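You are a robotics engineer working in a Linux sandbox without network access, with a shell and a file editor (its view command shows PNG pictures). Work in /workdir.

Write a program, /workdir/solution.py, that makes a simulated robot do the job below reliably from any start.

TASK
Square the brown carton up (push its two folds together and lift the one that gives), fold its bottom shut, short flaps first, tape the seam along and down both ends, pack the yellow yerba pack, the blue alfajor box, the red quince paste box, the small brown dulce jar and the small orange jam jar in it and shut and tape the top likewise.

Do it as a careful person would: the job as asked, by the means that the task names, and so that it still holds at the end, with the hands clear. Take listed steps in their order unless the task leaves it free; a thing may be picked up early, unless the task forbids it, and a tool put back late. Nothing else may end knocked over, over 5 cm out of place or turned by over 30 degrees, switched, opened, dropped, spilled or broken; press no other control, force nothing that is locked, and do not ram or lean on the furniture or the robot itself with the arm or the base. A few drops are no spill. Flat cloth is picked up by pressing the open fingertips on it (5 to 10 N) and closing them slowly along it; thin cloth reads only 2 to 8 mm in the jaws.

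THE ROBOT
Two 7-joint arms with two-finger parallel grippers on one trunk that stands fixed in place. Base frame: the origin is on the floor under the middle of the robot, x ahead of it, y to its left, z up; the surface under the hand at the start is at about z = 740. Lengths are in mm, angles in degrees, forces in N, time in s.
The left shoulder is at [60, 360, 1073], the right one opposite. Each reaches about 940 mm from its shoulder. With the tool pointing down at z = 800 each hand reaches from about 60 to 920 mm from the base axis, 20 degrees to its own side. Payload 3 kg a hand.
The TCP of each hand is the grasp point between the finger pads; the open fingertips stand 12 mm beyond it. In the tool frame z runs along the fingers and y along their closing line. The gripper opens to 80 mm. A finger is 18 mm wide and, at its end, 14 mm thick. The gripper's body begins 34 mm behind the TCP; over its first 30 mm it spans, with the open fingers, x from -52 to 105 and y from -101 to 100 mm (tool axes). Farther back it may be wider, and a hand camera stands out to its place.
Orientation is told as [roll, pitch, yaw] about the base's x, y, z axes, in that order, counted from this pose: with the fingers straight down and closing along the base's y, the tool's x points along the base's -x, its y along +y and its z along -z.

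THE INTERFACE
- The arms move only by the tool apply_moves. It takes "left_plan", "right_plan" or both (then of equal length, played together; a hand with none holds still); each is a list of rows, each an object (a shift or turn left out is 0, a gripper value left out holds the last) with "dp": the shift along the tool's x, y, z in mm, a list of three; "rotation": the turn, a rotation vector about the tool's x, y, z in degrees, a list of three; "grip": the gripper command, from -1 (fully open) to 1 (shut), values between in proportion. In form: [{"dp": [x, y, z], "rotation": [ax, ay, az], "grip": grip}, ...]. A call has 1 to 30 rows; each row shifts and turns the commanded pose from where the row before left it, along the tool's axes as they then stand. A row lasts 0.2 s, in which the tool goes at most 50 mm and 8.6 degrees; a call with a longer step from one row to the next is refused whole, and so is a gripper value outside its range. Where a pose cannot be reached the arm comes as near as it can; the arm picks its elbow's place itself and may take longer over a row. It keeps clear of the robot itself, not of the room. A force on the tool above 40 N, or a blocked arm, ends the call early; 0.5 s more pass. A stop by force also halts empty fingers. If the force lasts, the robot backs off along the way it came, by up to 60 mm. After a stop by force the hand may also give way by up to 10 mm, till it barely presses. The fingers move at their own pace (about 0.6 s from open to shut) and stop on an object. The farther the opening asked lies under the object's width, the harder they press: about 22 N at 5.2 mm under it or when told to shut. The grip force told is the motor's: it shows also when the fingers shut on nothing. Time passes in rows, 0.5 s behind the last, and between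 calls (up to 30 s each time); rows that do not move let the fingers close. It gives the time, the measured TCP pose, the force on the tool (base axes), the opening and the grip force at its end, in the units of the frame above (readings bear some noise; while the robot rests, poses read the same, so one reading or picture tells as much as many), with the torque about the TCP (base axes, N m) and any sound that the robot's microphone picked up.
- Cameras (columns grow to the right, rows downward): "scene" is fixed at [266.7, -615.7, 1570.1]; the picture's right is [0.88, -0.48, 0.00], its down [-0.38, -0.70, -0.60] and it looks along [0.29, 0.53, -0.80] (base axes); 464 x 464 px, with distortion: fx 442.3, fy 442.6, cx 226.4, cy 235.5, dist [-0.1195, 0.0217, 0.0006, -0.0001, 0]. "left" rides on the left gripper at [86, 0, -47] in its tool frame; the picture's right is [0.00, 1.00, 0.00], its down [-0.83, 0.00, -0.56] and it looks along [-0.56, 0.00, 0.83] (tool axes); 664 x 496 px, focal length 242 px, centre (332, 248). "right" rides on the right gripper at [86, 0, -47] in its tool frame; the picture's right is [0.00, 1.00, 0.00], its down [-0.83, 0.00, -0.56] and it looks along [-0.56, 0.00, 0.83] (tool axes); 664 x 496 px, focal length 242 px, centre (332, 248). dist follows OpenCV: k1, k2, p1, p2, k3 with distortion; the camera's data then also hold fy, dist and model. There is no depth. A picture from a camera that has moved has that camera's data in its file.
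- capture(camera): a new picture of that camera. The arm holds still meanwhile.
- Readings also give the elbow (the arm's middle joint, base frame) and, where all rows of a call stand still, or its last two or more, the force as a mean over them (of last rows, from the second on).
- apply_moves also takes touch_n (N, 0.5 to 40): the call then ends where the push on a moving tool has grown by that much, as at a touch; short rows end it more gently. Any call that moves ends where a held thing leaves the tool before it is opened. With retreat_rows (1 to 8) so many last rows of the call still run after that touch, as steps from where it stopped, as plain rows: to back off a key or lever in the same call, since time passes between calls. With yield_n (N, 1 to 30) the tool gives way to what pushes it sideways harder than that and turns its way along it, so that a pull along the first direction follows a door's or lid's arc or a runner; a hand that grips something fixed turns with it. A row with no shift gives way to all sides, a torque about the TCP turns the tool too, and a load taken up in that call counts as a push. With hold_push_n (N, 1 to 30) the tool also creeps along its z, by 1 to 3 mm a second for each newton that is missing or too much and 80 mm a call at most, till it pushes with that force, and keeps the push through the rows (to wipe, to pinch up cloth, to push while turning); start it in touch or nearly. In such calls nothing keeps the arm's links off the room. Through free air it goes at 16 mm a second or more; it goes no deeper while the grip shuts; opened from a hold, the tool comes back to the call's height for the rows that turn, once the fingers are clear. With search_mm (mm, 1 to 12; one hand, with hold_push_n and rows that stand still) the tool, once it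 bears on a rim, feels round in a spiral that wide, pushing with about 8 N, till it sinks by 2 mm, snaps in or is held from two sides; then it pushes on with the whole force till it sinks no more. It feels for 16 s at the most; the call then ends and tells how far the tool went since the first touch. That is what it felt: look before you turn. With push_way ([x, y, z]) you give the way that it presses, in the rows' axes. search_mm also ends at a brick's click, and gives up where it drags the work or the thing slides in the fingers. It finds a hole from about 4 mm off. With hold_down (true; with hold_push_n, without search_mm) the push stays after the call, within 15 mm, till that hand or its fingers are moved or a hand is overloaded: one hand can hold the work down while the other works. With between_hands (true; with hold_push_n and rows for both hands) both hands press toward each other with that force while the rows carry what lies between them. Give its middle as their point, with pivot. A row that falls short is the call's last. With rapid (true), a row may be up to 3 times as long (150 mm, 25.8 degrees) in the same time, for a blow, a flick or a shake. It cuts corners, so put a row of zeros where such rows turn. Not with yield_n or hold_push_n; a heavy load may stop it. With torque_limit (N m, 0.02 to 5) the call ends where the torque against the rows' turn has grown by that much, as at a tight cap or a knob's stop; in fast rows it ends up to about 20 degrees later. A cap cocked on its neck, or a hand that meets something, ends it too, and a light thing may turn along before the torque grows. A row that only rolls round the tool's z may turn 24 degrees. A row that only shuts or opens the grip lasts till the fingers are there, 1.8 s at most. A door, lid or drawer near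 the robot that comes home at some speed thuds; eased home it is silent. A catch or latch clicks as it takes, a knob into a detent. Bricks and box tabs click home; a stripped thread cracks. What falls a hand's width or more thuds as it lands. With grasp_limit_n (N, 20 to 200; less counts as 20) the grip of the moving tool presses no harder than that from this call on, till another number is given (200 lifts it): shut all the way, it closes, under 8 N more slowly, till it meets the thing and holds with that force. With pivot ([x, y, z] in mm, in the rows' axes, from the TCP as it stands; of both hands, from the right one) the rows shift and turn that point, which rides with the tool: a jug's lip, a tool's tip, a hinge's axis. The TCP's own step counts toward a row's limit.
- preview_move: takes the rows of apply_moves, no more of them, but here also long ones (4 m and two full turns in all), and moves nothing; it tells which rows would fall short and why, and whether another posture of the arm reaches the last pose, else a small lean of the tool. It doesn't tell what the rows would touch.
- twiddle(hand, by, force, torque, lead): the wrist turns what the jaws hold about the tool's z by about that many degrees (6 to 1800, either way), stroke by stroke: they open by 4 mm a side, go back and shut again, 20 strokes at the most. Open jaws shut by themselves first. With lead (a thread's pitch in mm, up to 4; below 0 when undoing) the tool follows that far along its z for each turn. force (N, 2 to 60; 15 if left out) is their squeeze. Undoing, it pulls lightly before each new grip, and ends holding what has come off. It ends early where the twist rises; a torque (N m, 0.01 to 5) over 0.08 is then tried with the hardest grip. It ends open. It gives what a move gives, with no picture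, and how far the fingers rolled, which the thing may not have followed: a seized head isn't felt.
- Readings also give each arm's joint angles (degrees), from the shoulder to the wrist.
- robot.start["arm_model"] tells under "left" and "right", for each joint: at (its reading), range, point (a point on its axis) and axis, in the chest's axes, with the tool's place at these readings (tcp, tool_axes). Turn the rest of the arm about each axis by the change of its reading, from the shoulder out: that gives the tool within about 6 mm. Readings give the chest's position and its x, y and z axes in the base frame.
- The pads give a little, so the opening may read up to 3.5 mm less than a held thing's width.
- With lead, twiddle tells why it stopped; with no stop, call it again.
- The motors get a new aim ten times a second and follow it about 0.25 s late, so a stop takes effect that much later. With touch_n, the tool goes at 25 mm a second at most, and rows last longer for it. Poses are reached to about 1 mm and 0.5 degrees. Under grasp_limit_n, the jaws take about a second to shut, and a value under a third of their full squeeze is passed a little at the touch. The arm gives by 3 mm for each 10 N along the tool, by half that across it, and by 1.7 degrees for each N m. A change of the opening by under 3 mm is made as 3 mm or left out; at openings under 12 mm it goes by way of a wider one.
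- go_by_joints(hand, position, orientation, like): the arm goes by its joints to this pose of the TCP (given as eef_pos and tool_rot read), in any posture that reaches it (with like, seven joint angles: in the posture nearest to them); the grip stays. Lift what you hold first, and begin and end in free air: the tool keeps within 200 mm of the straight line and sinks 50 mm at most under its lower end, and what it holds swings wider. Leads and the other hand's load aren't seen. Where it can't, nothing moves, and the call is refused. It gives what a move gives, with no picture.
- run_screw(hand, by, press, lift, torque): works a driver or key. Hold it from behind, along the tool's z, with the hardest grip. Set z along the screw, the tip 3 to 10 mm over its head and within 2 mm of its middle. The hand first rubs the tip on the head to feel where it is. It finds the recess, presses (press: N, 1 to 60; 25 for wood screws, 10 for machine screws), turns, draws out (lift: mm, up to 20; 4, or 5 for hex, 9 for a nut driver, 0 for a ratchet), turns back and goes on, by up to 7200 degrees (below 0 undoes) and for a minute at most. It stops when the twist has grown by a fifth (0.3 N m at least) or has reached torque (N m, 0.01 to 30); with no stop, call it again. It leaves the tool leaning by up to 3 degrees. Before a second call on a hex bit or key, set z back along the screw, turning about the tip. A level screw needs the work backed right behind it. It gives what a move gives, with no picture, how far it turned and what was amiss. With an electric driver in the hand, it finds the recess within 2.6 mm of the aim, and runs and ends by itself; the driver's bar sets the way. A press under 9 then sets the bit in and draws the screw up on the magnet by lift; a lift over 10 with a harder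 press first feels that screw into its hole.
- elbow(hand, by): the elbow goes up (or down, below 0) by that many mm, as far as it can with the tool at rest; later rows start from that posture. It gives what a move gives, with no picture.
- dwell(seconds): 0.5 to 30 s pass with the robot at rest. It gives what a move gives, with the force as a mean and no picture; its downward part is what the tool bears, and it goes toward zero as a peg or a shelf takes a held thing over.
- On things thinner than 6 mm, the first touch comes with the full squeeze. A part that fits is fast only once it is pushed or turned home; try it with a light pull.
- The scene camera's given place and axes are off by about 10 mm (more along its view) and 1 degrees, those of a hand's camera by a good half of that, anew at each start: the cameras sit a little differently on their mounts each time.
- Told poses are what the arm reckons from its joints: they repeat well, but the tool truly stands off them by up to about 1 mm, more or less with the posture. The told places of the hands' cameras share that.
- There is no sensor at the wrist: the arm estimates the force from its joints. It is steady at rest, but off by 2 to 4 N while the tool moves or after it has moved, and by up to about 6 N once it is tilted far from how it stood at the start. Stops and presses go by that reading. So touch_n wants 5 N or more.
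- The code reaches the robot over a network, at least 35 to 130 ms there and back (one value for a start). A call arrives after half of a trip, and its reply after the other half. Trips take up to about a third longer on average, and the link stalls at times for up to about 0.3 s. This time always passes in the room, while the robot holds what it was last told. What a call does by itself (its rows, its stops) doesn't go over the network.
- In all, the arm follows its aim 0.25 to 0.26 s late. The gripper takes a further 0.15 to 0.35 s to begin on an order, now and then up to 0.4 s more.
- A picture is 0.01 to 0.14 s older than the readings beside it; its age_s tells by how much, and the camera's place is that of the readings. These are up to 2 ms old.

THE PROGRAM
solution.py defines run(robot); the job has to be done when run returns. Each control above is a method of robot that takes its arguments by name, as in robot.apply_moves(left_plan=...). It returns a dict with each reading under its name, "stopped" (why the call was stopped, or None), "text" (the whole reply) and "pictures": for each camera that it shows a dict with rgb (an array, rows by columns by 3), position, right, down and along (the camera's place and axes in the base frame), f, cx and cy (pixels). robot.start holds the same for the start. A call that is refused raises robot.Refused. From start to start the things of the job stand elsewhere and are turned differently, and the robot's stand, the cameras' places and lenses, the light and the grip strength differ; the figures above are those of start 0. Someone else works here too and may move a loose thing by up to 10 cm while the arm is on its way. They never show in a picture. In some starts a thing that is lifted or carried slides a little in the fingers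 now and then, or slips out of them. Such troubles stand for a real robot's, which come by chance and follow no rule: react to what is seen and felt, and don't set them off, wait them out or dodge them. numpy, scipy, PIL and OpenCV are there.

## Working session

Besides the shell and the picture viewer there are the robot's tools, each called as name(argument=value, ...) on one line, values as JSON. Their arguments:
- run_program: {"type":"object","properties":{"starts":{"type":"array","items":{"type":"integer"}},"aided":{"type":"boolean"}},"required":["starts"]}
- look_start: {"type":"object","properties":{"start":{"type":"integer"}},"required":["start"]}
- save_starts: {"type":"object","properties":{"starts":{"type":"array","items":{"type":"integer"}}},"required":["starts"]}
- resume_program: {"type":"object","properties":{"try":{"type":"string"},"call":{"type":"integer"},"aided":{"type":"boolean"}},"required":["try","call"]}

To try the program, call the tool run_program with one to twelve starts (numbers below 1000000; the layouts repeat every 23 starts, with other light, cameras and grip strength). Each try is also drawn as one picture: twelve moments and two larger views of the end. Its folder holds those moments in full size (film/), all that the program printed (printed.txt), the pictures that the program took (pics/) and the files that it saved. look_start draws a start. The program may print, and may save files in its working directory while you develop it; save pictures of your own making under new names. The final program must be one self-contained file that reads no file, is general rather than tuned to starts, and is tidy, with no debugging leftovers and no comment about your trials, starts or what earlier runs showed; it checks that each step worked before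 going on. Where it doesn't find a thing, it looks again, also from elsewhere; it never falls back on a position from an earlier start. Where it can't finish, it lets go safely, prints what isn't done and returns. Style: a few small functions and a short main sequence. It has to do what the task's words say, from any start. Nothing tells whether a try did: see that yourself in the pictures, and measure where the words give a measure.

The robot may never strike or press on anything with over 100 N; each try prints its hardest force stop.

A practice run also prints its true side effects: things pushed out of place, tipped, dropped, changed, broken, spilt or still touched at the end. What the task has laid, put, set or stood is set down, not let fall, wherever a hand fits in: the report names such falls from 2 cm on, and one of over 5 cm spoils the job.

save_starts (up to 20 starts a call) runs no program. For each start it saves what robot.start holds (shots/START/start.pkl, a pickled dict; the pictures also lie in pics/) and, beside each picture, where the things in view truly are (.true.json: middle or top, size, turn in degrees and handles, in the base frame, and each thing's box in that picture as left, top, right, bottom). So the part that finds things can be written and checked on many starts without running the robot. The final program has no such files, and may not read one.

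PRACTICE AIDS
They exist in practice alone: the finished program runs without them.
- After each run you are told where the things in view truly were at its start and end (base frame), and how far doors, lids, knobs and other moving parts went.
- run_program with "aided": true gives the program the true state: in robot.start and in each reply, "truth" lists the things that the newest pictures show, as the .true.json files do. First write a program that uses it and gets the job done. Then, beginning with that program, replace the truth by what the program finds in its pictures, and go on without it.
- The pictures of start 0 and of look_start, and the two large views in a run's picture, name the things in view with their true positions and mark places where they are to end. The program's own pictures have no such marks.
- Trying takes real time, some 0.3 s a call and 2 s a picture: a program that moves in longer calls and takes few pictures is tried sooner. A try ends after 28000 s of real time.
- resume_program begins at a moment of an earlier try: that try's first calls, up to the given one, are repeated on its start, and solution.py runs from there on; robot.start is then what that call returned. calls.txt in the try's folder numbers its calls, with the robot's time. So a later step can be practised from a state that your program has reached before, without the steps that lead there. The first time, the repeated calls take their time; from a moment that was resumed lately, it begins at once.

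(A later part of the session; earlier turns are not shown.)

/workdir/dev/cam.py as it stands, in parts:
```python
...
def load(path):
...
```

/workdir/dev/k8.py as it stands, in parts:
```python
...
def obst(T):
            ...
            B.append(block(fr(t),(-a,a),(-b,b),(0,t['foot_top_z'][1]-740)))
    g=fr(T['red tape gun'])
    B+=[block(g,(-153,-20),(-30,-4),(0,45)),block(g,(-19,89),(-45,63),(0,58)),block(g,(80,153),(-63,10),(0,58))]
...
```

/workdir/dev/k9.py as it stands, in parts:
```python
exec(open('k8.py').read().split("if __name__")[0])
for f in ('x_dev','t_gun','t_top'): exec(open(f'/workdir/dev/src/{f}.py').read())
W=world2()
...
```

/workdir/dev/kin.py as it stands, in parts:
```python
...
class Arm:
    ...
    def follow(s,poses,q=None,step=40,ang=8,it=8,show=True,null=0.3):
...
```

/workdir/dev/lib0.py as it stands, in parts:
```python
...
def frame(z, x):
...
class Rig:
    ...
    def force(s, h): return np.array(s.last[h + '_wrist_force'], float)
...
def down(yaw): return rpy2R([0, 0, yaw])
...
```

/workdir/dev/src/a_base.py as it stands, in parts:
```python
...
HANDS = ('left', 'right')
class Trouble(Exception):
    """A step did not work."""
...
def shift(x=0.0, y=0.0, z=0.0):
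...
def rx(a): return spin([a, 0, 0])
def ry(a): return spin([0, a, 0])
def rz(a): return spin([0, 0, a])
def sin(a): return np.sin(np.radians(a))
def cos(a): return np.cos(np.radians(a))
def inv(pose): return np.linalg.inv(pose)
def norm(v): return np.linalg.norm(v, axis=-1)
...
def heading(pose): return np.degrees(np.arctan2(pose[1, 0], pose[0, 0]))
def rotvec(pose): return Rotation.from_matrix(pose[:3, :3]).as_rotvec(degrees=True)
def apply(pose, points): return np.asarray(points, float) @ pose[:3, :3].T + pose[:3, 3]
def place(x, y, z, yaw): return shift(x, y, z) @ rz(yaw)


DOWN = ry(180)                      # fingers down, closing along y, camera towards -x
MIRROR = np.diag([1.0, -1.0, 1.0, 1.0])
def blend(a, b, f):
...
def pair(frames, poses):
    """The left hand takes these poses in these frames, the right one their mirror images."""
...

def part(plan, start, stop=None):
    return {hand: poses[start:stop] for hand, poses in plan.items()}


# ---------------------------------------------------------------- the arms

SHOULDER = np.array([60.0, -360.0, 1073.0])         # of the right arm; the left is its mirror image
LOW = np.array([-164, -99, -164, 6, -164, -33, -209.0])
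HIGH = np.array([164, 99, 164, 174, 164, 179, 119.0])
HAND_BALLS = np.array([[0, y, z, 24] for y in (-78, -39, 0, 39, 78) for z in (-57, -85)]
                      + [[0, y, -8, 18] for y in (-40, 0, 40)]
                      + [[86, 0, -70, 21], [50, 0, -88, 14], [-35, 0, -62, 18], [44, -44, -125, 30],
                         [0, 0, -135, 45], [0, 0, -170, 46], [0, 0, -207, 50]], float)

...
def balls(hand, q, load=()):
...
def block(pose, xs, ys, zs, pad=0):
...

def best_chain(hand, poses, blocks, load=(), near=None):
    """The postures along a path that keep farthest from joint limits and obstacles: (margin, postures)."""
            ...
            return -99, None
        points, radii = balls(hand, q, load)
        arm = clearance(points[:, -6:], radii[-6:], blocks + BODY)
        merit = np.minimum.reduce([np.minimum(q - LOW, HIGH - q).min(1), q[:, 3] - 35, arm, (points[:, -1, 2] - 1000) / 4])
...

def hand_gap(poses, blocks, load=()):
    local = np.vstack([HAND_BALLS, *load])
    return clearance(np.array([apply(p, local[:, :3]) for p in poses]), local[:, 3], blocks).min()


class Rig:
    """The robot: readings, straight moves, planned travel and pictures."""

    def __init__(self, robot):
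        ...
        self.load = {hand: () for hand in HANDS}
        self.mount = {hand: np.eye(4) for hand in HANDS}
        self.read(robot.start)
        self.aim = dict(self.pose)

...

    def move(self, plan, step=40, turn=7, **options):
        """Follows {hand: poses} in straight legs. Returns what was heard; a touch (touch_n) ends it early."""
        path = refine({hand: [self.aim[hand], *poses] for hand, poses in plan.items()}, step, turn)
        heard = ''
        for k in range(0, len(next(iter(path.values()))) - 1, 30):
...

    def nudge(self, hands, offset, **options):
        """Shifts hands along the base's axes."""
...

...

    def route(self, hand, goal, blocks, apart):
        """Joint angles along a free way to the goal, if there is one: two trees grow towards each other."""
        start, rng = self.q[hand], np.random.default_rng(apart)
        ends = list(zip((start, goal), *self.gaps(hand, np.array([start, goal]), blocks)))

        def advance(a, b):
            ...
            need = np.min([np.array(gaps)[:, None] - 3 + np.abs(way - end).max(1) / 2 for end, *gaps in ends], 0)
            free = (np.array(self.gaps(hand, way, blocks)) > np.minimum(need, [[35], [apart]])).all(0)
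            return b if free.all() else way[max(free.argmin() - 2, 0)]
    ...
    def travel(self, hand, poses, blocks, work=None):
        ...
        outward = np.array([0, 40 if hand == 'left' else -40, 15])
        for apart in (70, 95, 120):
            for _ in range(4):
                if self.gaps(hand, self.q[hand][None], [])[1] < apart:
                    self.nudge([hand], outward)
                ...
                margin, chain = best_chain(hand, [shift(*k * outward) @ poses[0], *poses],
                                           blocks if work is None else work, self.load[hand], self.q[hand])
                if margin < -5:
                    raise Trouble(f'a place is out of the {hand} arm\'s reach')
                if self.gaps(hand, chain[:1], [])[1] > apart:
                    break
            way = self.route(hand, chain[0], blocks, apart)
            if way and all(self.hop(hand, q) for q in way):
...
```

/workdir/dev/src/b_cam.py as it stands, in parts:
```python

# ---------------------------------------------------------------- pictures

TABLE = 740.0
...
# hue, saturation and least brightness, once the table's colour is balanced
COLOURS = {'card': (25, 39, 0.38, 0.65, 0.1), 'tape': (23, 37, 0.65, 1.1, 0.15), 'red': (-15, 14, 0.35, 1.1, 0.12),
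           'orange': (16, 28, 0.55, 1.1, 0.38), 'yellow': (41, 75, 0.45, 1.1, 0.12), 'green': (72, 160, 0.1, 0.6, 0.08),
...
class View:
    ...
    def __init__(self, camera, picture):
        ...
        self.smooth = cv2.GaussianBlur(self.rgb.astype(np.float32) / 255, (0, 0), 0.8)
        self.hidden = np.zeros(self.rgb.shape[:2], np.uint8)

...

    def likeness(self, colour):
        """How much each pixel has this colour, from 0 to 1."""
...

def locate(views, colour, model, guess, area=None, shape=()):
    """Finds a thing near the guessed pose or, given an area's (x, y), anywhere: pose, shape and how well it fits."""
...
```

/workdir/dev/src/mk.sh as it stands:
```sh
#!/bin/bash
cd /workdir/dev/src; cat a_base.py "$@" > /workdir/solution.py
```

View /workdir/dev/a.png

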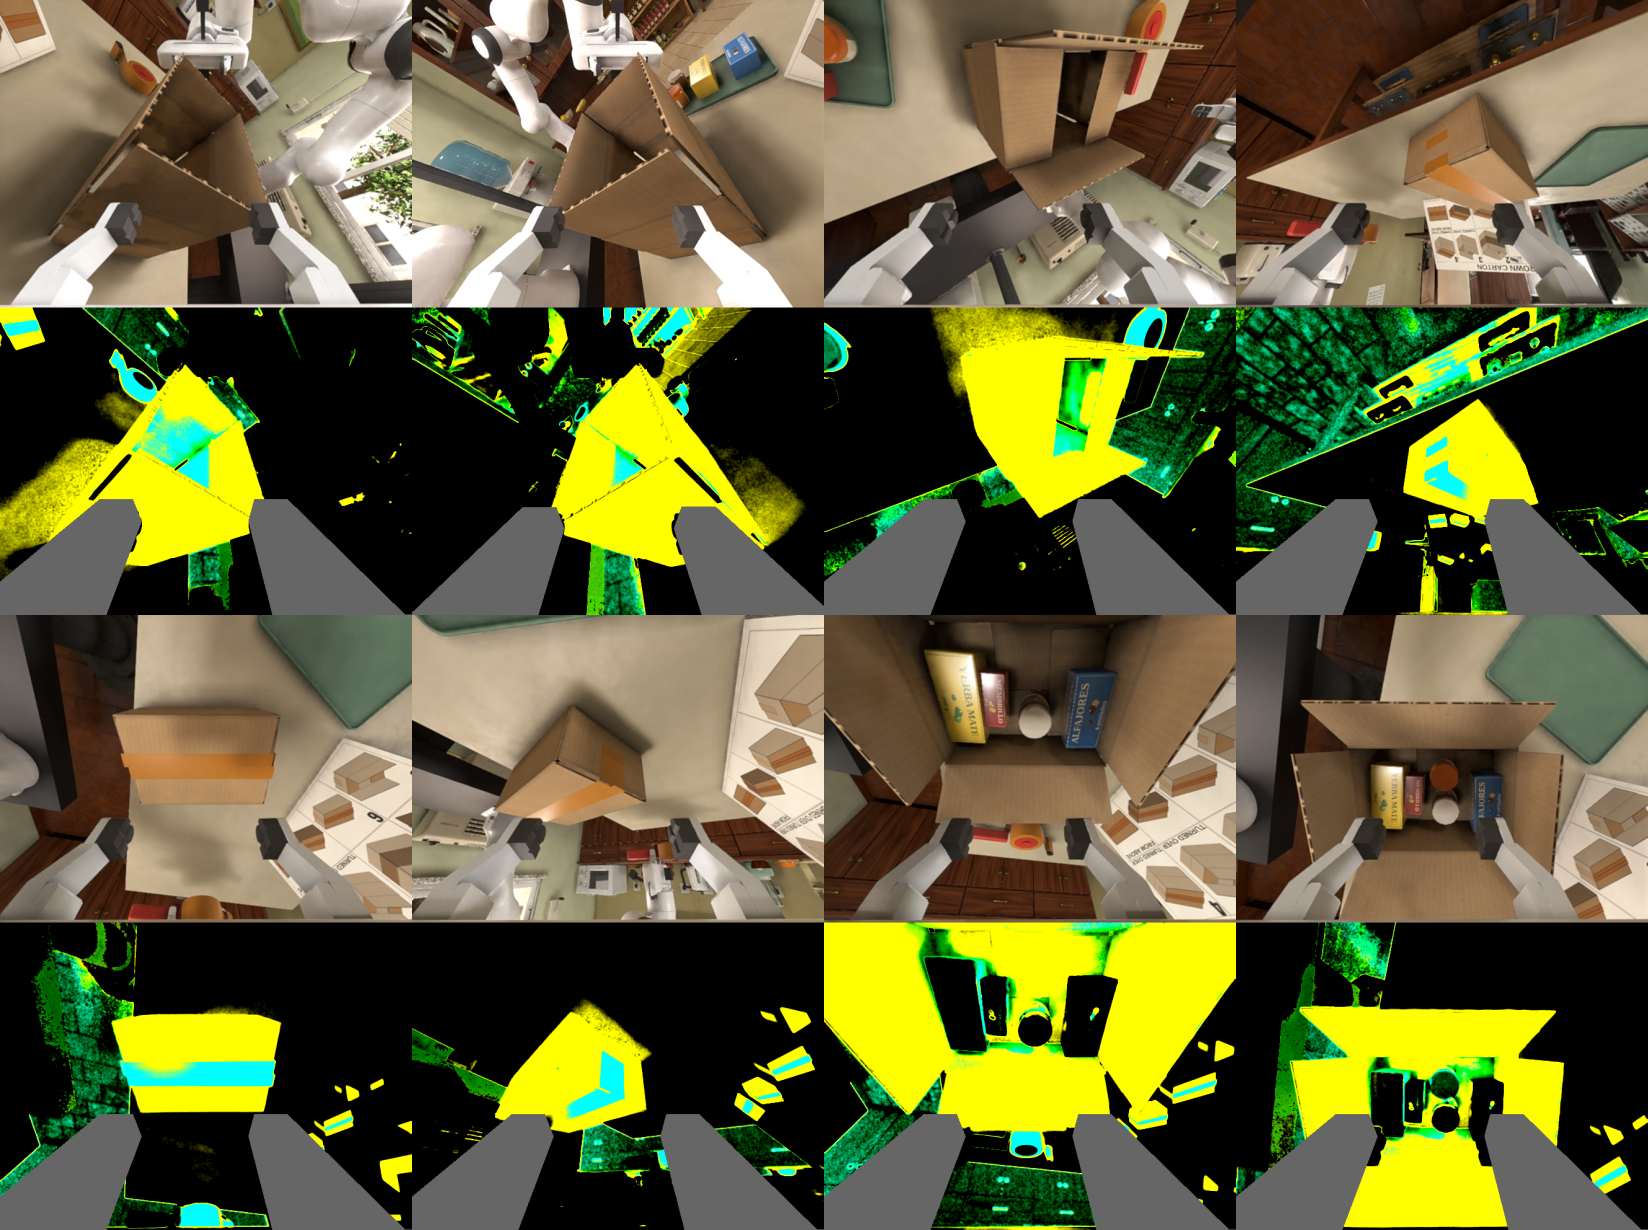

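```bash
cd /workdir/dev/src; mkdir -p old; cp a_base.py b_cam.py c_things.py old/; mv e2*.py t_*.py old/; sed -i 's#/workdir/dev/src/{f}.py#/workdir/dev/src/old/{f}.py#' ../k8.py ../k9.py
python3 - <<'E'
import re
s=open('a_base.py').read()
s=s.replace("""def place(x, y, z, yaw): return shift(x, y, z) @ rz(yaw)
""","""def place(x, y, z, yaw): return shift(x, y, z) @ rz(yaw)
def raised(pose, height): return shift(0, 0, height) @ pose
def apart(a, b): return norm(a[:3, 3] - b[:3, 3]) + 2 * norm(rotvec(inv(a) @ b))
""")
s=s.replace("def best_chain(hand, poses, blocks, load=(), near=None):","def best_chain(hand, poses, blocks, near=None):").replace("points, radii = balls(hand, q, load)\n        arm","points, radii = balls(hand, q)\n        arm")
s=s.replace("blocks if work is None else work, self.load[hand], self.q[hand])","blocks if work is None else work, self.q[hand])")
s=s.replace("        self.mount = {hand: np.eye(4) for hand in HANDS}\n","")
s=s.replace('"""The robot: readings, straight moves, planned travel and pictures."""','"""The robot: readings, straight moves and planned travel."""')
s=s.replace("def move(self, plan, step=40, turn=7, **options):","def move(self, plan, step=40, **options):").replace("for hand, poses in plan.items()}, step, turn)\n        heard","for hand, poses in plan.items()}, step, np.clip(step / 4, 2, 7))\n        heard")
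s=s.replace("""    def nudge(self""","""    def follow(self, strokes):
        return ''.join(self.move(plan, step) for step, plan in strokes)

    def nudge(self""")
s=s.replace("for apart in (70, 95, 120)","for distance in (70, 95, 120)").replace("[1] < apart:","[1] < distance:").replace("[1] > apart:","[1] > distance:").replace("chain[0], blocks, apart)","chain[0], blocks, distance)")
s=s.replace("goal, blocks, apart):","goal, blocks, distance):").replace("default_rng(apart)","default_rng(distance)").replace("[[35], [apart]]","[[35], [distance]]")
s=s.replace('''def hand_gap(poses, blocks, load=()):
    local = np.vstack([HAND_BALLS, *load])
    return clearance(np.array([apply(p, local[:, :3]) for p in poses]), local[:, 3], blocks).min()
''','''def swept(poses, local):
    """The balls that ride with a frame, at all of its poses."""
    return np.vstack([np.column_stack([apply(pose, local[:, :3]), local[:, 3]]) for pose in poses])


def least_gap(spheres, blocks):
    return clearance(spheres[:, :3], spheres[:, 3], blocks)
''')
s=s.replace('''def part(plan, start, stop=None):
    return {hand: poses[start:stop] for hand, poses in plan.items()}
''','''def part(plan, start, stop=None):
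    return {hand: poses[start:stop] for hand, poses in plan.items()}


def at(frame, strokes):
    """Puts strokes, which are pairs of a step length and a plan, into a frame."""
    return [(step, {hand: [frame @ pose for pose in poses] for hand, poses in plan.items()}) for step, plan in strokes]


def joined(strokes):
    plan = {hand: [pose for _, plan in strokes for pose in plan.get(hand, ())] for hand in HANDS}
    return {hand: poses for hand, poses in plan.items() if poses}
''')
open('a_base.py','w').write(s)

s=open('b_cam.py').read()
s=s.replace("'card': (25, 39, 0.38, 0.65, 0.1)","'card': (25, 39, 0.39, 1.1, 0.12)")
s=s.replace("self.hidden = np.zeros(self.rgb.shape[:2], np.uint8)","self.robot = self.hidden = np.zeros(self.rgb.shape[:2], np.uint8)")
s=s.replace('''    def likeness(self, colour):''','''    def mask_robot(self, parts, spheres):
        self.robot = self.hidden = self.cover(parts)
        for (*centre, radius), depth in zip(spheres, apply(inv(self.pose), spheres[:, :3])[:, 2]):
            if depth > 1.2 * radius:
                size = self.focal * radius * norm(centre - self.pose[:3, 3]) / depth ** 2
                cv2.circle(self.robot, self.project(np.array(centre)).astype(int).tolist(), int(size), 1, -1)

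    def likeness(self, colour):''')
i=s.index('def locate(')
s=s[:i]+'''def unfold(views, maps, model, pose, shape):
    """The angles of a model's hinged parts at which it covers most of its colour."""
    def merit(angles):
        parts = [apply(pose, points) for points in model(*angles)]
        return sum((likeness[view.cover(parts) > 0] - 0.5).sum() for view, likeness in zip(views, maps))

    for k in range(len(shape)):
        trials = [np.array(shape) + change * np.eye(len(shape))[k] for change in range(-120, 121, 10)]
        shape = max(trials, key=lambda angles: merit(angles) - 3 * abs(angles[k] - shape[k]))
    return shape


def locate(views, colour, model, guess, shape, area=None, turn=90):
    """Finds a thing near the guessed pose or, given an area's (x, y), anywhere: pose, shape and how well it fits."""
    maps, parts, rng = [view.likeness(colour) for view in views], model(*shape), np.random.default_rng(0)
    if area is None:
        starts = [*guess[:2, 3], heading(guess)] + rng.normal(0, (20, 20, 8), (200, 3))
    else:
        middle = np.vstack(parts).mean(0)
        chance = sum(pick(likeness, view.project(np.insert(area, 2, TABLE + middle[2], 1))) for view, likeness in zip(views, maps))
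        yaws = heading(guess) + rng.uniform(-turn, turn, 2500)
        spots = rng.choice(area, 2500, p=chance.astype(float) ** 6 / (chance.astype(float) ** 6).sum())
        starts = np.column_stack([spots - np.outer(cos(yaws), middle[:2]) - np.outer(sin(yaws), [-middle[1], middle[0]]), yaws])
    x, y, yaw = search(views, maps, parts, starts)
    state, quality = fit(views, maps, model, np.array([x, y, yaw, *shape]))
    if len(shape) and quality < 0.8:
        shape = unfold(views, maps, model, place(*state[:2], TABLE, state[2]), state[3:])
        state, quality = max((state, quality), fit(views, maps, model, np.append(state[:3], shape)), key=lambda found: found[1])
    return place(*state[:2], TABLE, state[2]), state[3:], quality
'''
open('b_cam.py','w').write(s)
E
cat > c_things.py <<'E'


# ---------------------------------------------------------------- the things, as convex parts above the table

GOODS = {'yerba pack': ('yellow', 115, 55, 60), 'alfajor box': ('blue', 110, 52, 52), 'quince box': ('red', 75, 32, 45),
         'dulce jar': ('white', 51, 51, 68), 'jam jar': ('orange', 51, 51, 68)}
TRAY_FLOOR = 5
BOTTOM_UP, UPRIGHT = 181, 101       # the height of the walls' upper edge


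def tube_parts(angle):
    """The carton on a long wall, opened by the angle; y points to the fold that stays down, x to the top flaps."""
    def walls(half, inset):
        rise = shift(0, -160 * cos(angle), 160 * sin(angle))
        frames = ((shift(0, 120, 3.5) @ rx(180), 240), (shift(0, -120, 3.5) @ rx(180 - angle), 160),
                  (rise @ shift(0, -120, 3.5), 240), (rise @ shift(0, 120, 3.5) @ rx(-angle), 160))
        return np.vstack([apply(frame, box((-half, half), (inset, length - inset), (0, 3.5))) for frame, length in frames])
    return [walls(130.5, 3), walls(50.5, 0)]


def standing(height):
    """The standing carton, x along it, by how far its upper flaps are folded in: left, right, far and near."""
    def parts(*angles):
        hinges = ((0, 81.75, 117, 2), (180, 81.75, 117, 2), (-90, 121.75, 77, -2), (90, 121.75, 77, -2))
        return [box((-123.5, 123.5), (-83.5, 83.5), (0, height))] + [
            apply(rz(yaw) @ shift(0, out, height + up) @ rx(angle), box((-half, half), (-1.75, 1.75), (0, 79)))
            for (yaw, out, half, up), angle in zip(hinges, angles)]
    return parts


class Thing:
    """Something on the table: its colour, the parts that have it, the boxes to keep clear of, and its last known place."""

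    def __init__(self, name, colour, model, boxes=None, shape=(), turn=90):
        self.name, self.colour, self.model, self.fixed, self.shape, self.turn = name, colour, model, boxes, shape, turn
        self.pose = None

    def boxes(self):
        corners = np.vstack(self.model(*self.shape))
        local = self.fixed or [(np.eye(4), *zip(corners.min(0), corners.max(0)))]
        return [(self.pose @ frame, *spans) for frame, *spans in local]

    def middle(self):
        return np.mean([apply(frame, box(*spans)) for frame, *spans in self.boxes()], (0, 1))


def good(name):
    colour, length, width, height = GOODS[name]
    top, spans = TRAY_FLOOR + height, ((-length / 2, length / 2), (-width / 2, width / 2))
    shown = drum(0, 0, width / 2, (top - 10, top)) if length == width else box(*spans, (TRAY_FLOOR, top))
    return Thing(name, colour, lambda: [shown], [(np.eye(4), *spans, (0, top))])


def inventory():
    return [Thing('carton', 'card', tube_parts, shape=(2,), turn=50),
            Thing('leaflet', 'white', lambda: [apply(ry(36), box((0, 2), (-210, 210), (0, 328)))],
                  [(ry(36), (0, 60), (-210, 210), (0, 328))], turn=20),
            Thing('tape gun', 'red', lambda: [box((-153, -27), (-26, -8), (18, 40)), drum(35, 9, 37, (57, 58))],
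                  [(np.eye(4), (-153, -20), (-30, -4), (0, 45)), (np.eye(4), (-19, 89), (-45, 63), (0, 58)),
                   (np.eye(4), (80, 153), (-63, 10), (0, 58))]),
            *map(good, GOODS),
            Thing('tray', 'green', lambda: [np.vstack([drum(x, y, 15, (0, 12)) for x in (-85, 85) for y in (-135, 135)])])]
E
cat > d_scene.py <<'E'


# ---------------------------------------------------------------- knowing where things are

# places of the left and the right camera for looking round: x, y, z, yaw and pitch of the hand
LOOKOUTS = [((400, 200, 1250, 0, 15), (400, -300, 1250, 0, 15)), ((580, 20, 1200, 70, 0), (560, -600, 1200, 90, 10)),
            ((580, 200, 1170, 0, 15), (500, -600, 1170, 0, 15)), ((600, 400, 1200, -90, 10), (540, -130, 1200, -70, 0)),
            ((520, 100, 1180, -40, -10), (520, -400, 1180, 10, -12)), ((380, 180, 1130, -30, -10), (380, -330, 1130, 20, -10))]


class Scene:
    """The robot's idea of the table and of what is on it."""

    def __init__(self, rig):
        self.rig, self.cameras, self.edge = rig, {hand: Camera() for hand in HANDS}, 150
        self.things = {thing.name: thing for thing in inventory()}
        self.carton, self.gun = self.things['carton'], self.things['tape gun']

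    def others(self, *left_out):
        return [thing for thing in self.things.values() if thing.pose is not None and thing not in left_out]

    def blocks(self, *left_out, table=True):
        top = [block(np.eye(4), (self.edge, 1400), (-1100, 600), (600, TABLE))]
        return top * table + [block(*extent) for thing in self.others(*left_out) for extent in thing.boxes()]

    def look(self, hand):
        rig, other = self.rig, HANDS[hand == 'left']
        view = View(self.cameras[hand], rig.robot.capture(camera=hand)['pictures'][hand])
        gap = rig.opening[hand] / 2
        own = [np.vstack([box((-11, 11), side * (gap + np.array([-3, 17])), [14]),
                          box((-13, 15), side * (gap + np.array([-3, 30])), [-38])]) for side in (-1, 1)]
        centres, radii = balls(other, rig.q[other][None], rig.load[other])
        view.mask_robot([apply(rig.pose[hand], points) for points in own + [box((-20, 0), (-100, 100), (-36, -34))]],
                        np.column_stack([centres[0], radii + 6]))
        return view

    def look_round(self):
        views = []
        for places in LOOKOUTS:
            poses = [place(x, y, z, yaw) @ ry(pitch) @ DOWN @ shift(-86, 0, 47) for x, y, z, yaw, pitch in places]
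            for hand, pose in zip(HANDS, poses):
                self.rig.travel(hand, [pose], self.blocks() + [block(np.eye(4), (250, 1400), (-1100, 600), (0, 960))] * (self.edge == 150))
            views += [self.look(hand) for hand in HANDS]
        return views

    def survey(self):
        self.rig.grip(HANDS, 80)
        views = self.look_round()
        calibrate(views, list(self.cameras.values()))
        lines = box(range(120, 600, 2), range(-700, 300, 20), [TABLE]).reshape(240, -1, 3)
        pale = sum(pick(view.likeness('pale'), view.project(lines)) for view in views).mean(1)
        self.edge = 126 + 2 * int(np.argmax(pale[6:] - pale[:-6]))
        for thing in self.things.values():
            self.find(thing, views)

    def watch(self, thing, hands=HANDS, turn=0):
        """Pictures of a thing from above and from the side of each hand."""
        x, y, z = thing.middle()
        out, height = (230, max(2 * z - TABLE + 90, TABLE + 320)) if thing is self.carton else (60, TABLE + 320)
        for hand in hands:
            yaw = {'left': -110, 'right': 70}[hand] * (thing is self.carton) + turn
            self.rig.grip([hand], 80)
            self.rig.travel(hand, [place(x, y, height, yaw) @ shift(-out) @ DOWN], self.blocks())
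        return [self.look(hand) for hand in hands]

    def spot(self, thing, views, anywhere):
        """Fits a thing to the views, leaving out what other things hide."""
        for view in views:
            def distance(item): return norm(item.middle() - view.pose[:3, 3])
            screens = [other for other in self.others(thing) if other.middle()[2] > TABLE + 12
                       and (anywhere or distance(other) < distance(thing))]
            view.hidden = view.robot | view.cover([apply(frame, box(*spans)) for other in screens for frame, *spans in other.boxes()])
        area = box(range(self.edge - 20, self.edge + 780, 6), range(-950, 450, 6), [0])[:, :2] if anywhere else None
        return locate(views, thing.colour, thing.model, np.eye(4) if thing.pose is None else thing.pose, thing.shape, area, thing.turn)

    def find(self, thing, views=None, hands=HANDS):
        """Brings a thing's place and shape up to date, looking again from elsewhere if need be. Returns the views."""
        for attempt in range(4):
            if attempt or not views:
                views = self.look_round() if thing.pose is None or attempt == 3 else self.watch(thing, hands, (0, 30, -30)[attempt])
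            found = [] if thing.pose is None else [self.spot(thing, views, False)]
            if not found or found[0][2] < 0.6:
                found.append(self.spot(thing, views, True))
            pose, shape, quality = max(found, key=lambda result: result[2])
            if quality > (0.25 if thing.name == 'leaflet' else 0.45):
                thing.pose, thing.shape = pose, shape
                return views
        raise Trouble(f'the {thing.name} is not to be found')

    def expect(self, pose=None, model=None, shape=None):
        """Looks for the carton as a step should have left it. Returns the views."""
        carton = self.carton
        carton.pose = carton.pose if pose is None else pose
        carton.model, carton.shape = model or carton.model, carton.shape if shape is None else shape
        return self.find(carton)

    def approach(self, strokes, opening, *touched):
        """Takes the hands round everything to where the strokes begin."""
        for hand, poses in joined(strokes).items():
            if opening is not None:
                self.rig.grip([hand], opening)
            self.rig.travel(hand, poses, self.blocks(), self.blocks(*touched))

    def choose_site(self, places, costs, tasks, spheres, slide=None):
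        """The best of the places (x, y, yaw) for tasks made in the carton's frame: clear of all things, and in reach."""
        plans, things = [joined(strokes) for strokes in tasks], self.blocks(self.carton, table=False)
        spheres = np.vstack([spheres] + [swept(poses, HAND_BALLS) for plan in plans for poses in plan.values()])
        sites = [place(x, y, TABLE, yaw) for x, y, yaw in places]
        hope = np.array([min(least_gap(swept([site], spheres), things), 30) for site in sites]) - costs
        tried = []
        while len(tried) < 25 and (not tried or hope.max() > max(tried)[0] + 1):
            k = hope.argmax()
            margins = [best_chain(hand, [sites[k] @ pose for pose in poses], self.blocks(self.carton))[0] + 12
                       for plan in plans for hand, poses in plan.items()]
            if slide is not None:
                gaps = [least_gap(swept([blend(self.carton.pose, sites[k], f)], slide), things) for f in np.linspace(0, 1, 9)]
                margins.append(30 + 3 * (min(gaps) - min(gaps[0], 10)))
            tried.append((max(min(hope[k], min(margins) - costs[k]), hope[k] - 20), min(margins), k))
            hope = np.minimum(hope, tried[-1][0] + 0.25 * norm((places - places[k]) * [1, 1, 3]))
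        return sites[max(tried, key=lambda result: (result[1] > 7, result[0]))[2]]
E
cat > e_plans.py <<'E'


# ---------------------------------------------------------------- strokes, mostly in the carton's frame

def skin(parts):
    """Balls without size all over convex parts."""
    points = [a + (b - a) * f for corners in parts for a in corners[::2] for b in corners[1::2] for f in np.linspace(0, 1, 9)]
    return np.insert(np.unique(np.round(np.array(points) / 10) * 10, axis=0), 3, 0, 1)


def drag_strokes(start, end):
    """The open right fingertips press on the flat carton and draw it along."""
    way = [blend(start, end, f) @ shift(0, -80, 16.5) @ DOWN for f in np.linspace(0, 1, 5)]
    return [(25, {'right': [raised(way[0], 90), raised(way[0], 20)]}), (4, {'right': way[:1]}), (12, {'right': way[1:]}),
            (40, {'right': [raised(way[-1], 90)]})]


def slid(angle):
    return 60 * (1 - cos(min(angle, 90)))


def stop_pose(angle, gap=0, up=0):
    """The edges of both left fingertips against the fold that stays on the table."""
    lean = max(3, angle - 58)
    return shift(0, 120 - slid(angle) + gap, 1.9 + 22 * sin(lean) + up) @ rx(-lean) @ rz(-90) @ DOWN @ shift(9, 0, -12)


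def straddle(angle, gap=0, up=0):
    """The outer finger of the open right hand behind the fold that rises, the inner one over the wall next to it."""
    press = np.interp(angle, (45, 75, 90, 110, 150), (0.5, 3, 5, 4, -1))
    height = 160 * sin(max(angle, 2)) + 3.5 - press + up
    return shift(0, -120 - slid(angle) - 160 * cos(angle) - gap, height) @ rx(8) @ DOWN @ shift(0, 40, -12)


def squaring_strokes(start):
    """Both folds are pushed together and one is lifted; then the right hand takes it past square, so that it stays."""
    def both(*stations): return {'left': [stop_pose(*s) for s in stations], 'right': [straddle(*s) for s in stations]}
    push = [(a, np.interp(a, (0, 2, 6, 15, 30, 60), (-1, -7, -8, -5, -3, 0))) for a in (0, 2, 6, 15, 30, 45, 60, 75, 85, 93)]
    return at(shift(0, slid(start)), [
        (25, both((start, 12, 100), (start, 12, 14))), (5, both((start, 12), *(s for s in push if s[0] >= start))),
        (20, {'left': [stop_pose(93, 25, 25), stop_pose(80, 70, 130), stop_pose(70, 150, 230)]}),
        (6, {'right': [straddle(a) for a in (100, 110, 122)]}), (2.5, {'right': [straddle(a) for a in (127, 132)]}),
        (8, {'right': [straddle(a, 0, 2.5) for a in (120, 110, 100, 90)] + [straddle(80, 0, 8), straddle(75, 10, 12)]}),
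        (40, {'right': [straddle(75, 10, 110)]})])


def turning_strokes(start, end, size, contact, roll, turn):
    """The fingertips of both hands clamp a box of this size, turn it about y, and set it down."""
    def clamp(*stations):
        frames = [blend(start, end, f) @ shift(*apply(shift(0, 0, z) @ ry(turn * f), (0, 0, contact))) for f, z, _ in stations]
        return pair(frames, [shift(0, size[1] / 2 + gap + 9 * abs(sin(lean))) @ ry(roll + turn * f) @ rx(lean - 90) @ rz(90)
                             @ DOWN @ shift(0, 0, -12) for f, _, gap in stations for lean in [14 * cos(roll + turn * f)]])
    first, top, last = size[2] / 2, np.hypot(size[0], size[2]) / 2 + 15, size[0 if turn == 90 else 2] / 2
    near, away = clamp((0, first, 22)), clamp((1, last - 1, 22))
    return [(40, {hand: [raised(near[hand][0], 130), *near[hand]] for hand in HANDS}), (8, clamp((0, first, 6))),
            (3, clamp((0, first, -4.5))), (15, clamp((0, top, -4.5))),
            (20, clamp(*((f, top, -4.5) for f in np.linspace(0, 1, 13)), (1, last + 8, -4.5))),
            (3, clamp((1, last - 1, -4.5))), (6, away), (40, {hand: [raised(away[hand][0], 130)] for hand in HANDS})]


def standing_up_strokes(tube, angle, end):
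    return turning_strokes(tube @ shift(0, -115 * cos(angle) / sin(angle)), end @ rz(-90), (260, 247, 167), 32, -45, 90)


def flipping_strokes(start, end):
    return turning_strokes(start, end, (247, 167, 184), 6, -180, 180)


def sliding_strokes(start, end, camera):
    """The left hand pinches a standing long flap and slides the carton along."""
    way = [blend(start, end, f) @ shift(0, 81.75, BOTTOM_UP + 62) @ rz(camera) @ DOWN for f in np.linspace(0, 1, 9)]
    return [(20, {'left': [raised(way[0], 70), way[0]]}), (15, {'left': way[1:]}), (30, {'left': [raised(way[-1], 70)]})]


def on_flap(half, hinge, r, angle, across=0):
    """A point on the outside of the flap that is hinged at y = half and folded in by the angle."""
    return shift(across, half, hinge) @ rx(angle) @ shift(0, 2, r) @ rx(-angle)


def end_push(r, angle, lean, camera, height, across):
    """The inner finger of the open hand on a short flap; y points to that end, and the camera to x = camera."""
    return on_flap(121.5, height - 2, r, angle, across) @ rx(-lean) @ shift(0, 50, 11) @ rz(90 + 90 * camera) @ DOWN


def bridge(angle):
    """The outer finger of the open hand on a short top flap, the other one reaching over the middle."""
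    return on_flap(121.5, UPRIGHT - 2, 70 + max(angle, 0) / 30, angle, -50) @ shift(0, -41 - angle / 15) @ ry(6) @ DOWN @ shift(8, 0, -11)


def side_push(r, angle, height, lean):
    """Both fingertips on the left long flap."""
    edge = np.interp(angle, (30, 90), (9, -7))
    return on_flap(81.75, height + 2, r, angle) @ rx(-lean) @ rz(-90) @ DOWN @ shift(edge, 0, -11)


def bottom_ends_strokes():
    """The short bottom flaps go far in, so that they stay down by themselves."""
    way = [end_push(*s, 1, BOTTOM_UP, -10) for s in ((60, -30, 30), (55, 0, 30), (55, 30, 30), (48, 50, 30), (48, 70, 30),
                                                     (48, 90, 30), (45, 120, 30), (42, 130, 25), (38, 140, 20), (35, 150, 15))]
    return [(25, pair(rz(-90), [raised(way[0], 110), way[0]])), (6, pair(rz(-90), way[1:])),
            (10, pair(rz(-90), way[-2:4:-1] + [shift(0, 30, 110) @ way[3]]))]


def bottom_sides_strokes():
    way = [side_push(r, a, BOTTOM_UP, 30) for r, a in ((60, -30), (55, 0), (55, 30), (52, 60), (48, 80), (48, 94))]
    return [(25, pair(np.eye(4), [raised(way[0], 90), way[0]])), (7, pair(np.eye(4), way[1:])),
            (12, pair(np.eye(4), way[-2:1:-1] + [shift(0, 50, 90) @ way[2]]))]


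def spreading_strokes():
    """Fingertips inside the long top flaps bend them outwards."""
    def inside(angle):
        return shift(0, 81.75, UPRIGHT + 2) @ rx(-angle) @ shift(0, -2, 58) @ rx(angle - 8) @ rz(-90) @ DOWN @ shift(-9, 0, -12)
    return [(20, pair(np.eye(4), [shift(0, 80, 90) @ inside(-12), raised(inside(-12), 50), inside(-12)])),
            (7, pair(np.eye(4), [inside(a) for a in np.linspace(0, 68, 6)])),
            (15, pair(np.eye(4), [inside(34), inside(5), raised(inside(5), 90)]))]


def top_ends_strokes():
    """The left hand folds the far short flap and comes down on the near one, which the right hand folds and leaves."""
    stations = ((-18, -18, 66, -8), (0, 0, 66, -8), (20, 20, 64, -3), (40, 40, 60, 2), (40, 70, 52, 8), (40, 97, 45, 12),
                (65, 97, 45, 12), (88, 97, 45, 12))
    plan = {'left': [rz(-90) @ bridge(far) for far, *_ in stations],
            'right': [rz(90) @ end_push(r, near, lean, -1, UPRIGHT, -12) for _, near, r, lean in stations]}
    return [(20, {hand: [raised(poses[0], 70), poses[0]] for hand, poses in plan.items()}), (7, part(plan, 1)),
            (10, {'right': [shift(*d) @ plan['right'][-1] for d in ((-10, -5, 30), (-20, -55, 75), (-20, -150, 115))]})]


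def top_sides_strokes():
    """The right long flap takes the short ones over from the left hand, which then folds the other long flap."""
    def pushes(*stations): return [side_push(r, angle, UPRIGHT, 42) for r, angle in stations]
    right = [rz(180) @ pose for pose in pushes(*((68, a) for a in (-50, -30, -10, 10, 30, 45)), (60, 70), (50, 85), (48, 95))]
    left, held = pushes((68, -50), (68, -30), (68, 0), (68, 30), (58, 60), (50, 85), (48, 95)), rz(-90) @ bridge(88)
    back = pushes((48, 70), (48, 50), (48, 30)) + [shift(0, 60, 100) @ side_push(58, 20, UPRIGHT, 42)]
    return [(25, {'right': [shift(0, -20, 90) @ right[0], right[0]]}), (8, {'right': right[1:6]}),
            (12, {'left': [shift(0, 10, 50) @ held, shift(0, 80, 130) @ held, raised(left[0], 90)]}), (8, {'right': right[6:]}),
            (8, {'left': left}), (12, pair(np.eye(4), back))]


GUN_GRASP = shift(-45, -17, 29) @ DOWN
GUN_BALLS = swept([inv(GUN_GRASP)], np.array([(-138, -17, 29, 20), (-100, -17, 29, 20), (35, 9, 29, 60), (95, -20, 29, 42),
                                              (135, -42, 29, 36)], float))


def taping_strokes(height):
    """The gun's roller goes up the far end, along the seam and down the near end, where the blade cuts the tape."""
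    def gun(*stations):
        return {'right': [shift(x, 0, height + 3.75 + z) @ ry(90 - tilt) @ rx(90) @ shift(-141.5, 50.5, -29) @ GUN_GRASP
                          for x, z, tilt in stations]}
    return [(20, gun((175, 30, 0), (150, -55, 0))), (3, gun((127, -55, 0))), (5, gun((127, -3, 0))),
            (3, gun(*((120 + 7 * cos(a), 13.5 * sin(a) - 3, 0) for a in (30, 60, 90)))), (8, gun((40, 10.5, 0))),
            (8, gun((-110, 10, 36))), (4, gun((-122, 9, 42), (-134, 6, 48), (-139, -6, 55), (-125, -8, 55), (-125, -54, 55))),
            (4, gun((-127, -54, 48), (-128, -54, 39))), (10, gun((-165, -54, 39), (-175, 30, 39)))]


def holding_strokes(height, x):
    """The open left fingertips hold both long flaps down."""
    def over(*heights): return {'left': [shift(x, 0, height + z) @ DOWN for z in heights]}
    return [(25, over(125, 70)), (8, over(7.75)), (20, over(55, 110))]


# where each good is let down (x, tilt); how it may be held (y, pitch); how the shut fingers then shove it (x, z, tilt)
# and how far they open to press it against the end
PACKING = {'yerba pack': ((-38, -22), ((-8, 12), (0, 25)), ((0, 46, 0), (-12, 46, -8)), 80),
           'alfajor box': ((24, 10), ((-8, 12), (0, 25)), ((-24, 52, -10), (14, 46, 0)), 70),
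           'quince box': ((-24, -10), ((-8, 12), (0, 25)), ((10, 41, 0), (-12, 41, 0)), 0),
           'dulce jar': ((15, 0), ((-30, -5),), (), 0), 'jam jar': ((15, 0), ((30, 25),), (), 0)}
GRIP_DEPTH = 5


def slot(x, y, z, tilt, pitch):
    """The left hand in the carton, closing along it, with its camera to the left and the fingers swung to x by the tilt."""
    return shift(x, y, z) @ ry(-tilt) @ rz(-90) @ ry(pitch) @ DOWN


def packing_strokes(name, y, pitch):
    (x, tilt), (_, _, width, height) = PACKING[name][0], GOODS[name]
    z = 3.5 + (height - GRIP_DEPTH) * cos(tilt) + width / 2 * abs(sin(tilt))
    return [(20, {'left': [slot(0, y, 290, 0, pitch), slot(0, y, 120, 0, pitch), slot(x, y, z + 14, tilt, pitch)]}),
            (3, {'left': [slot(x, y, z - 4, tilt, pitch)]}), (15, {'left': [slot(x / 2, y, height + 40, 0, pitch)]}),
            (30, {'left': [slot(0, y, 120, 0, pitch), slot(0, 0, 260, 0, 12)]})]


def shoving_strokes(name):
    (x0, z0, tilt0), (x1, z1, tilt1) = PACKING[name][2]
    return [(10, {'left': [slot(x0, -8, GOODS[name][3] + 30, tilt0, 12), slot(x0, -8, z0, tilt0, 12)]}),
            (5, {'left': [slot(x1, -8, z1, tilt1, 12)]})]
E
cat > f_steps.py <<'E'


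# ---------------------------------------------------------------- the steps

def require(condition, complaint):
    if not condition:
        raise Trouble(complaint)


def scatter(xs, ys, yaws):
    return np.random.default_rng(0).uniform(*np.array([xs, ys, yaws]).T, (1200, 3))


def squaring_site(scene):
    """Where the flat carton can be opened and taken up; the place where it lies is preferred."""
    here = np.array([*scene.carton.pose[:2, 3], heading(scene.carton.pose)])
    places = np.vstack([here, scatter((max(scene.edge + 70, 420), 700), (-330, -50), (-30, 30))])
    costs = 0.03 * norm((places - here) * [1, 1, 3]) + 8 * (np.arange(len(places)) > 0) + 0.3 * np.maximum(scene.edge + 80 - places[:, 0], 0)
    tube = shift(0, -slid(90))
    room = np.vstack([swept([shift(0, -slid(a))], skin(tube_parts(a)[:1])) for a in (2, 135)])
    return scene.choose_site(places, costs, [squaring_strokes(0), standing_up_strokes(tube, 80, tube @ rz(90))[:4]], room,
                             skin(tube_parts(2)[:1]))


def make_room(scene):
    for _ in range(3):
        site = squaring_site(scene)
        if apart(site, scene.carton.pose) < 8:
            return
        strokes = drag_strokes(scene.carton.pose, site)
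        scene.approach(strokes, 80, scene.carton)
        scene.rig.follow(strokes)
        scene.expect(site)


def square(scene):
    rig, carton = scene.rig, scene.carton
    scene.expect()
    if carton.shape[0] < 10:
        make_room(scene)
    if carton.shape[0] < 68:
        start = carton.shape[0] * (carton.shape[0] > 10)
        strokes = at(carton.pose, squaring_strokes(start))
        scene.approach(strokes, 80, carton)
        rig.grip(['left'], 50)
        rig.follow(strokes[:4])
        rig.move(strokes[4][1], strokes[4][0], touch_n=8)
        rig.follow(strokes[5:])
        scene.expect(carton.pose @ shift(0, slid(start) - slid(90)), shape=(80,))
    require(68 <= carton.shape[0] < 110, 'the carton has not stayed square')


def turn_over(scene, strokes, opening):
    rig = scene.rig
    scene.approach(strokes, opening, scene.carton)
    rig.follow(strokes[:2])
    free = rig.force['left'] - rig.force['right']
    rig.follow(strokes[2:3])
    require(norm(rig.force['left'] - rig.force['right'] - free) > 6, 'the hands do not hold the carton')
    rig.follow(strokes[3:])


def stand_up(scene):
    carton = scene.carton
    places = scatter((max(scene.edge + 100, 450), 650), (-320, -100), (70, 100))
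    costs = 0.03 * norm((places - [530, -200, 85]) * [1, 1, 3]) + 0.3 * np.maximum(scene.edge + 135 - places[:, 0], 0)
    tasks = [standing_up_strokes(rz(-90), 90, np.eye(4))[4:], bottom_ends_strokes()]
    site = scene.choose_site(places, costs, tasks, np.array([[0, 0, z, 150] for z in (30, 130)]))
    turn_over(scene, standing_up_strokes(carton.pose, carton.shape[0], site), 70)
    scene.expect(site, standing(BOTTOM_UP), (0, 0, 0, 0))


def fold_bottom_ends(scene):
    strokes = at(scene.carton.pose, bottom_ends_strokes())
    scene.approach(strokes, 80, scene.carton)
    scene.rig.follow(strokes)
    scene.expect(shape=(0, 0, 86, 86))
    require(min(scene.carton.shape[2:]) > 60, 'a short bottom flap has not stayed down')


def working_site(scene, tasks, height, slide=None):
    """A place, with the seam pointing away from the robot, for these tasks and for taping."""
    places = scatter((max(scene.edge + 105, 460), 650), (-280, -80), (5, 28))
    costs = 0.02 * norm((places - [520, -180, 15]) * [1, 1, 3]) + 0.3 * np.maximum(scene.edge + 145 - places[:, 0], 0)
    taping = taping_strokes(height)
    room = np.vstack([swept(joined(taping)['right'], GUN_BALLS), skin(standing(height)(0, 0, 0, 0)[:1])])
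    return scene.choose_site(places, costs, tasks + [taping, holding_strokes(height, 65)], room, slide)


def slide_round(scene):
    rig, carton = scene.rig, scene.carton
    site = working_site(scene, [bottom_sides_strokes(), flipping_strokes(np.eye(4), np.eye(4))], BOTTOM_UP,
                        skin(carton.model(*carton.shape)[:1]))
    strokes = max((sliding_strokes(carton.pose, site, camera) for camera in (0, 180)),
                  key=lambda strokes: best_chain('left', joined(strokes)['left'], scene.blocks(carton))[0])
    scene.approach(strokes, 45, carton)
    rig.follow(strokes[:1])
    rig.grip(['left'], 0, 20)
    rig.follow(strokes[1:2])
    rig.grip(['left'], 30)
    rig.follow(strokes[2:])
    scene.expect(site)
    require(apart(carton.pose, site) < 30, 'the carton has not followed the hand')


def fold_bottom_sides(scene):
    strokes = at(scene.carton.pose, bottom_sides_strokes())
    scene.approach(strokes, 50, scene.carton)
    scene.rig.follow(strokes)
    scene.expect(shape=(53, 53, 88, 88))
    require(min(scene.carton.shape[:2]) > 35, 'a long bottom flap has not stayed folded')


def hover(scene, thing, hand, choose, opening):
    """Brings a hand over a thing and makes sure that it is still there. Returns the chosen poses: over it, at it, ..."""
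    for _ in range(5):
        poses, seen = choose(), thing.pose
        scene.approach([(40, {hand: poses})], opening, *scene.others(scene.things['leaflet'], scene.carton))
        scene.find(thing, [scene.look(hand)], [hand])
        if norm(thing.pose[:3, 3] - seen[:3, 3]) < 12 and apart(scene.rig.pose[hand], poses[0]) < 10:
            return [thing.pose @ inv(seen) @ pose for pose in poses]
    raise Trouble(f'the {thing.name} is not where it was seen')


def fetch_gun(scene):
    rig, gun = scene.rig, scene.gun
    over, grasp = hover(scene, gun, 'right', lambda: [raised(gun.pose @ GUN_GRASP, h) for h in (130, 0)], 55)
    rig.move({'right': [over, grasp]}, 15)
    rig.grip(['right'], 0)
    require(18 < rig.opening['right'] < 25, 'the fingers have missed the handle of the tape gun')
    rig.load['right'], scene.gun_home, gun.pose = [GUN_BALLS], gun.pose, None
    rig.move({'right': [over]}, 20)


def return_gun(scene):
    rig, grasp = scene.rig, scene.gun_home @ GUN_GRASP
    rig.travel('right', [raised(grasp, 120), grasp], scene.blocks())
    rig.move({'right': [raised(grasp, 15)]}, 20)
    rig.move({'right': [raised(grasp, -8)]}, 4, touch_n=6)
    rig.grip(['right'], 60)
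    rig.load['right'], scene.gun.pose = (), scene.gun_home
    rig.nudge(['right'], (0, 0, 110))


def taped(views, carton, height):
    """The least share of tape that is seen on the seam and on either end."""
    patches = [box(range(-110, 111, 10), (-12, 12), [height + 4])] + [box([x], (-12, 0, 12), range(height - 30, height - 5, 4)) for x in (-124, 124)]
    return [max(pick(view.likeness('tape'), view.project(apply(carton.pose, patch))).mean() for view in views) for patch in patches]


def tape(scene, height):
    rig, carton = scene.rig, scene.carton
    fetch_gun(scene)
    strokes, first, second = (at(carton.pose, s) for s in (taping_strokes(height), holding_strokes(height, -80), holding_strokes(height, 65)))
    scene.approach(first, 80, carton)
    rig.follow(first[:2])
    scene.approach(strokes, None, carton)
    rig.follow(strokes[:5] + first[2:] + at(carton.pose, [(25, {'left': [shift(-60, 190, height + 110) @ DOWN]})]) + strokes[5:6])
    scene.approach(second, 80, carton)
    heard = rig.follow(second[:2] + strokes[6:] + second[2:])
    return_gun(scene)
    views = scene.expect(shape=(90, 90, 90, 90))
    scene.report = heard, np.round(taped(views, carton, height), 2)
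    require(min(carton.shape[:2]) > 78, 'the tape does not hold the flaps shut')


def flip(scene):
    carton = scene.carton
    tasks = [flipping_strokes(np.eye(4), np.eye(4))[4:], spreading_strokes(), top_ends_strokes() + top_sides_strokes()[2:5:2],
             top_sides_strokes()[:2], *(packing_strokes(name, *PACKING[name][1][0]) for name in GOODS)]
    site = working_site(scene, tasks, UPRIGHT)
    turn_over(scene, flipping_strokes(carton.pose, site), 50)
    scene.expect(site, standing(UPRIGHT), (0, 0, 0, 0))


def spread(scene):
    strokes = at(scene.carton.pose, spreading_strokes())
    scene.approach(strokes, 50, scene.carton)
    scene.rig.follow(strokes)
    scene.expect(shape=(-32, -32, 0, 0))
    require(max(scene.carton.shape[:2]) < -20, 'a long top flap has not stayed out of the way')


def choose_grasp(scene, thing):
    """The best way to take a good so that it can be packed: the hand's poses, and (y, pitch) for the carton."""
    _, length, width, height = GOODS[thing.name]
    hand = np.vstack([HAND_BALLS[HAND_BALLS[:, 2] < -20], [(0, side * (width / 2 + 15), z, 10) for side in (-1, 1) for z in (3, -15)]])
    found = []
    for rank, (y, pitch) in enumerate(PACKING[thing.name][1]):
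        inside = best_chain('left', joined(at(scene.carton.pose, packing_strokes(thing.name, y, pitch)))['left'], [])[0]
        for yaw in range(0, 360, 180 if length > width else 20):
            for lean in (0, 6, -6, 12, -12):
                grasp = thing.pose @ place(0, 0, TRAY_FLOOR + height - GRIP_DEPTH - abs(lean) / 4, yaw) @ rx(lean) @ ry(pitch) @ DOWN
                poses = [grasp @ shift(0, 0, -75), grasp, shift(-20, 10, 110) @ grasp]
                room = 10 + 2 * least_gap(swept(poses[:2], hand), scene.blocks(thing, scene.things['tray']))
                found.append((min(inside, room, 20), abs(lean) / 2 + 1.5 * rank, poses, (y, pitch)))
    best = (-999,)
    for hope, cost, poses, hold in sorted(found, key=lambda f: f[1] - f[0]):
        if hope - cost > best[0]:
            best = max(best, (min(hope, best_chain('left', poses, [])[0]) - cost, poses, hold), key=lambda f: f[0])
    return best[1:]


def pack(scene, name):
    rig, carton, thing = scene.rig, scene.carton, scene.things[name]
    _, length, width, height = GOODS[name]
    over, grasp, lifted = hover(scene, thing, 'left', lambda: choose_grasp(scene, thing)[0], width + 18)
    y, pitch = choose_grasp(scene, thing)[1]
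    rig.move({'left': [over, grasp]}, 20)
    rig.grip(['left'], 0, 20)
    require(abs(rig.opening['left'] - width + 2) < 5, f'the fingers have missed the {name}')
    body = np.array([(side * (length - width) / 2, 0, TRAY_FLOOR + height / 2, 40) for side in (-1, 0, 1)])
    rig.load['left'], thing.pose = [swept([inv(grasp) @ thing.pose], body)], None
    rig.move({'left': [lifted]}, 20)
    strokes = at(carton.pose, packing_strokes(name, y, pitch))
    scene.approach(strokes, None, carton)
    rig.follow(strokes[:1])
    rig.move(strokes[1][1], 3, touch_n=6)
    rig.grip(['left'], width + 8)
    rig.load['left'] = ()
    rig.move({'left': [rig.aim['left'] @ shift(0, 0, -25)]}, 15)
    rig.follow(strokes[2:3])
    if PACKING[name][2]:
        rig.grip(['left'], 0)
        rig.follow(at(carton.pose, shoving_strokes(name)))
        for share in (0.5, 1, 0.5):
            rig.grip(['left'], share * PACKING[name][3])
    rig.follow(strokes[3:])
    rig.grip(['left'], 80)
    scene.find(carton, [scene.look(hand) for hand in HANDS])


def fold_top(scene):
    rig, carton = scene.rig, scene.carton
    scene.expect()
    ends, sides = at(carton.pose, top_ends_strokes()), at(carton.pose, top_sides_strokes())
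    scene.approach(ends + sides[2:5:2], 80, carton)
    rig.follow(ends)
    scene.approach(sides[:2] + sides[3:4], 50, carton)
    rig.follow(sides[:4])
    rig.grip(['left'], 50)
    rig.follow(sides[4:])
    scene.expect(shape=(50, 50, 60, 60))
    require(min(carton.shape[:2]) > 25, 'a long top flap has not stayed folded')


STEPS = [('look round', Scene.survey), ('square the carton', square), ('stand it bottom up', stand_up),
         ('fold the short bottom flaps', fold_bottom_ends), ('slide it round', slide_round),
         ('fold the long bottom flaps', fold_bottom_sides), ('tape the bottom', tape, BOTTOM_UP), ('turn it upright', flip),
         ('open the top', spread), *((f'pack the {name}', pack, name) for name in GOODS), ('shut the top', fold_top),
         ('tape the top', tape, UPRIGHT)]


def run(robot):
    scene = Scene(Rig(robot))
    for k, (_, step, *details) in enumerate(STEPS):
        try:
            step(scene, *details)
        except Trouble as trouble:
            print(f'Stopped, since {trouble}. Not done:', ', '.join(name for name, *_ in STEPS[k:]))
            return
E
```

```text
(no output)
```

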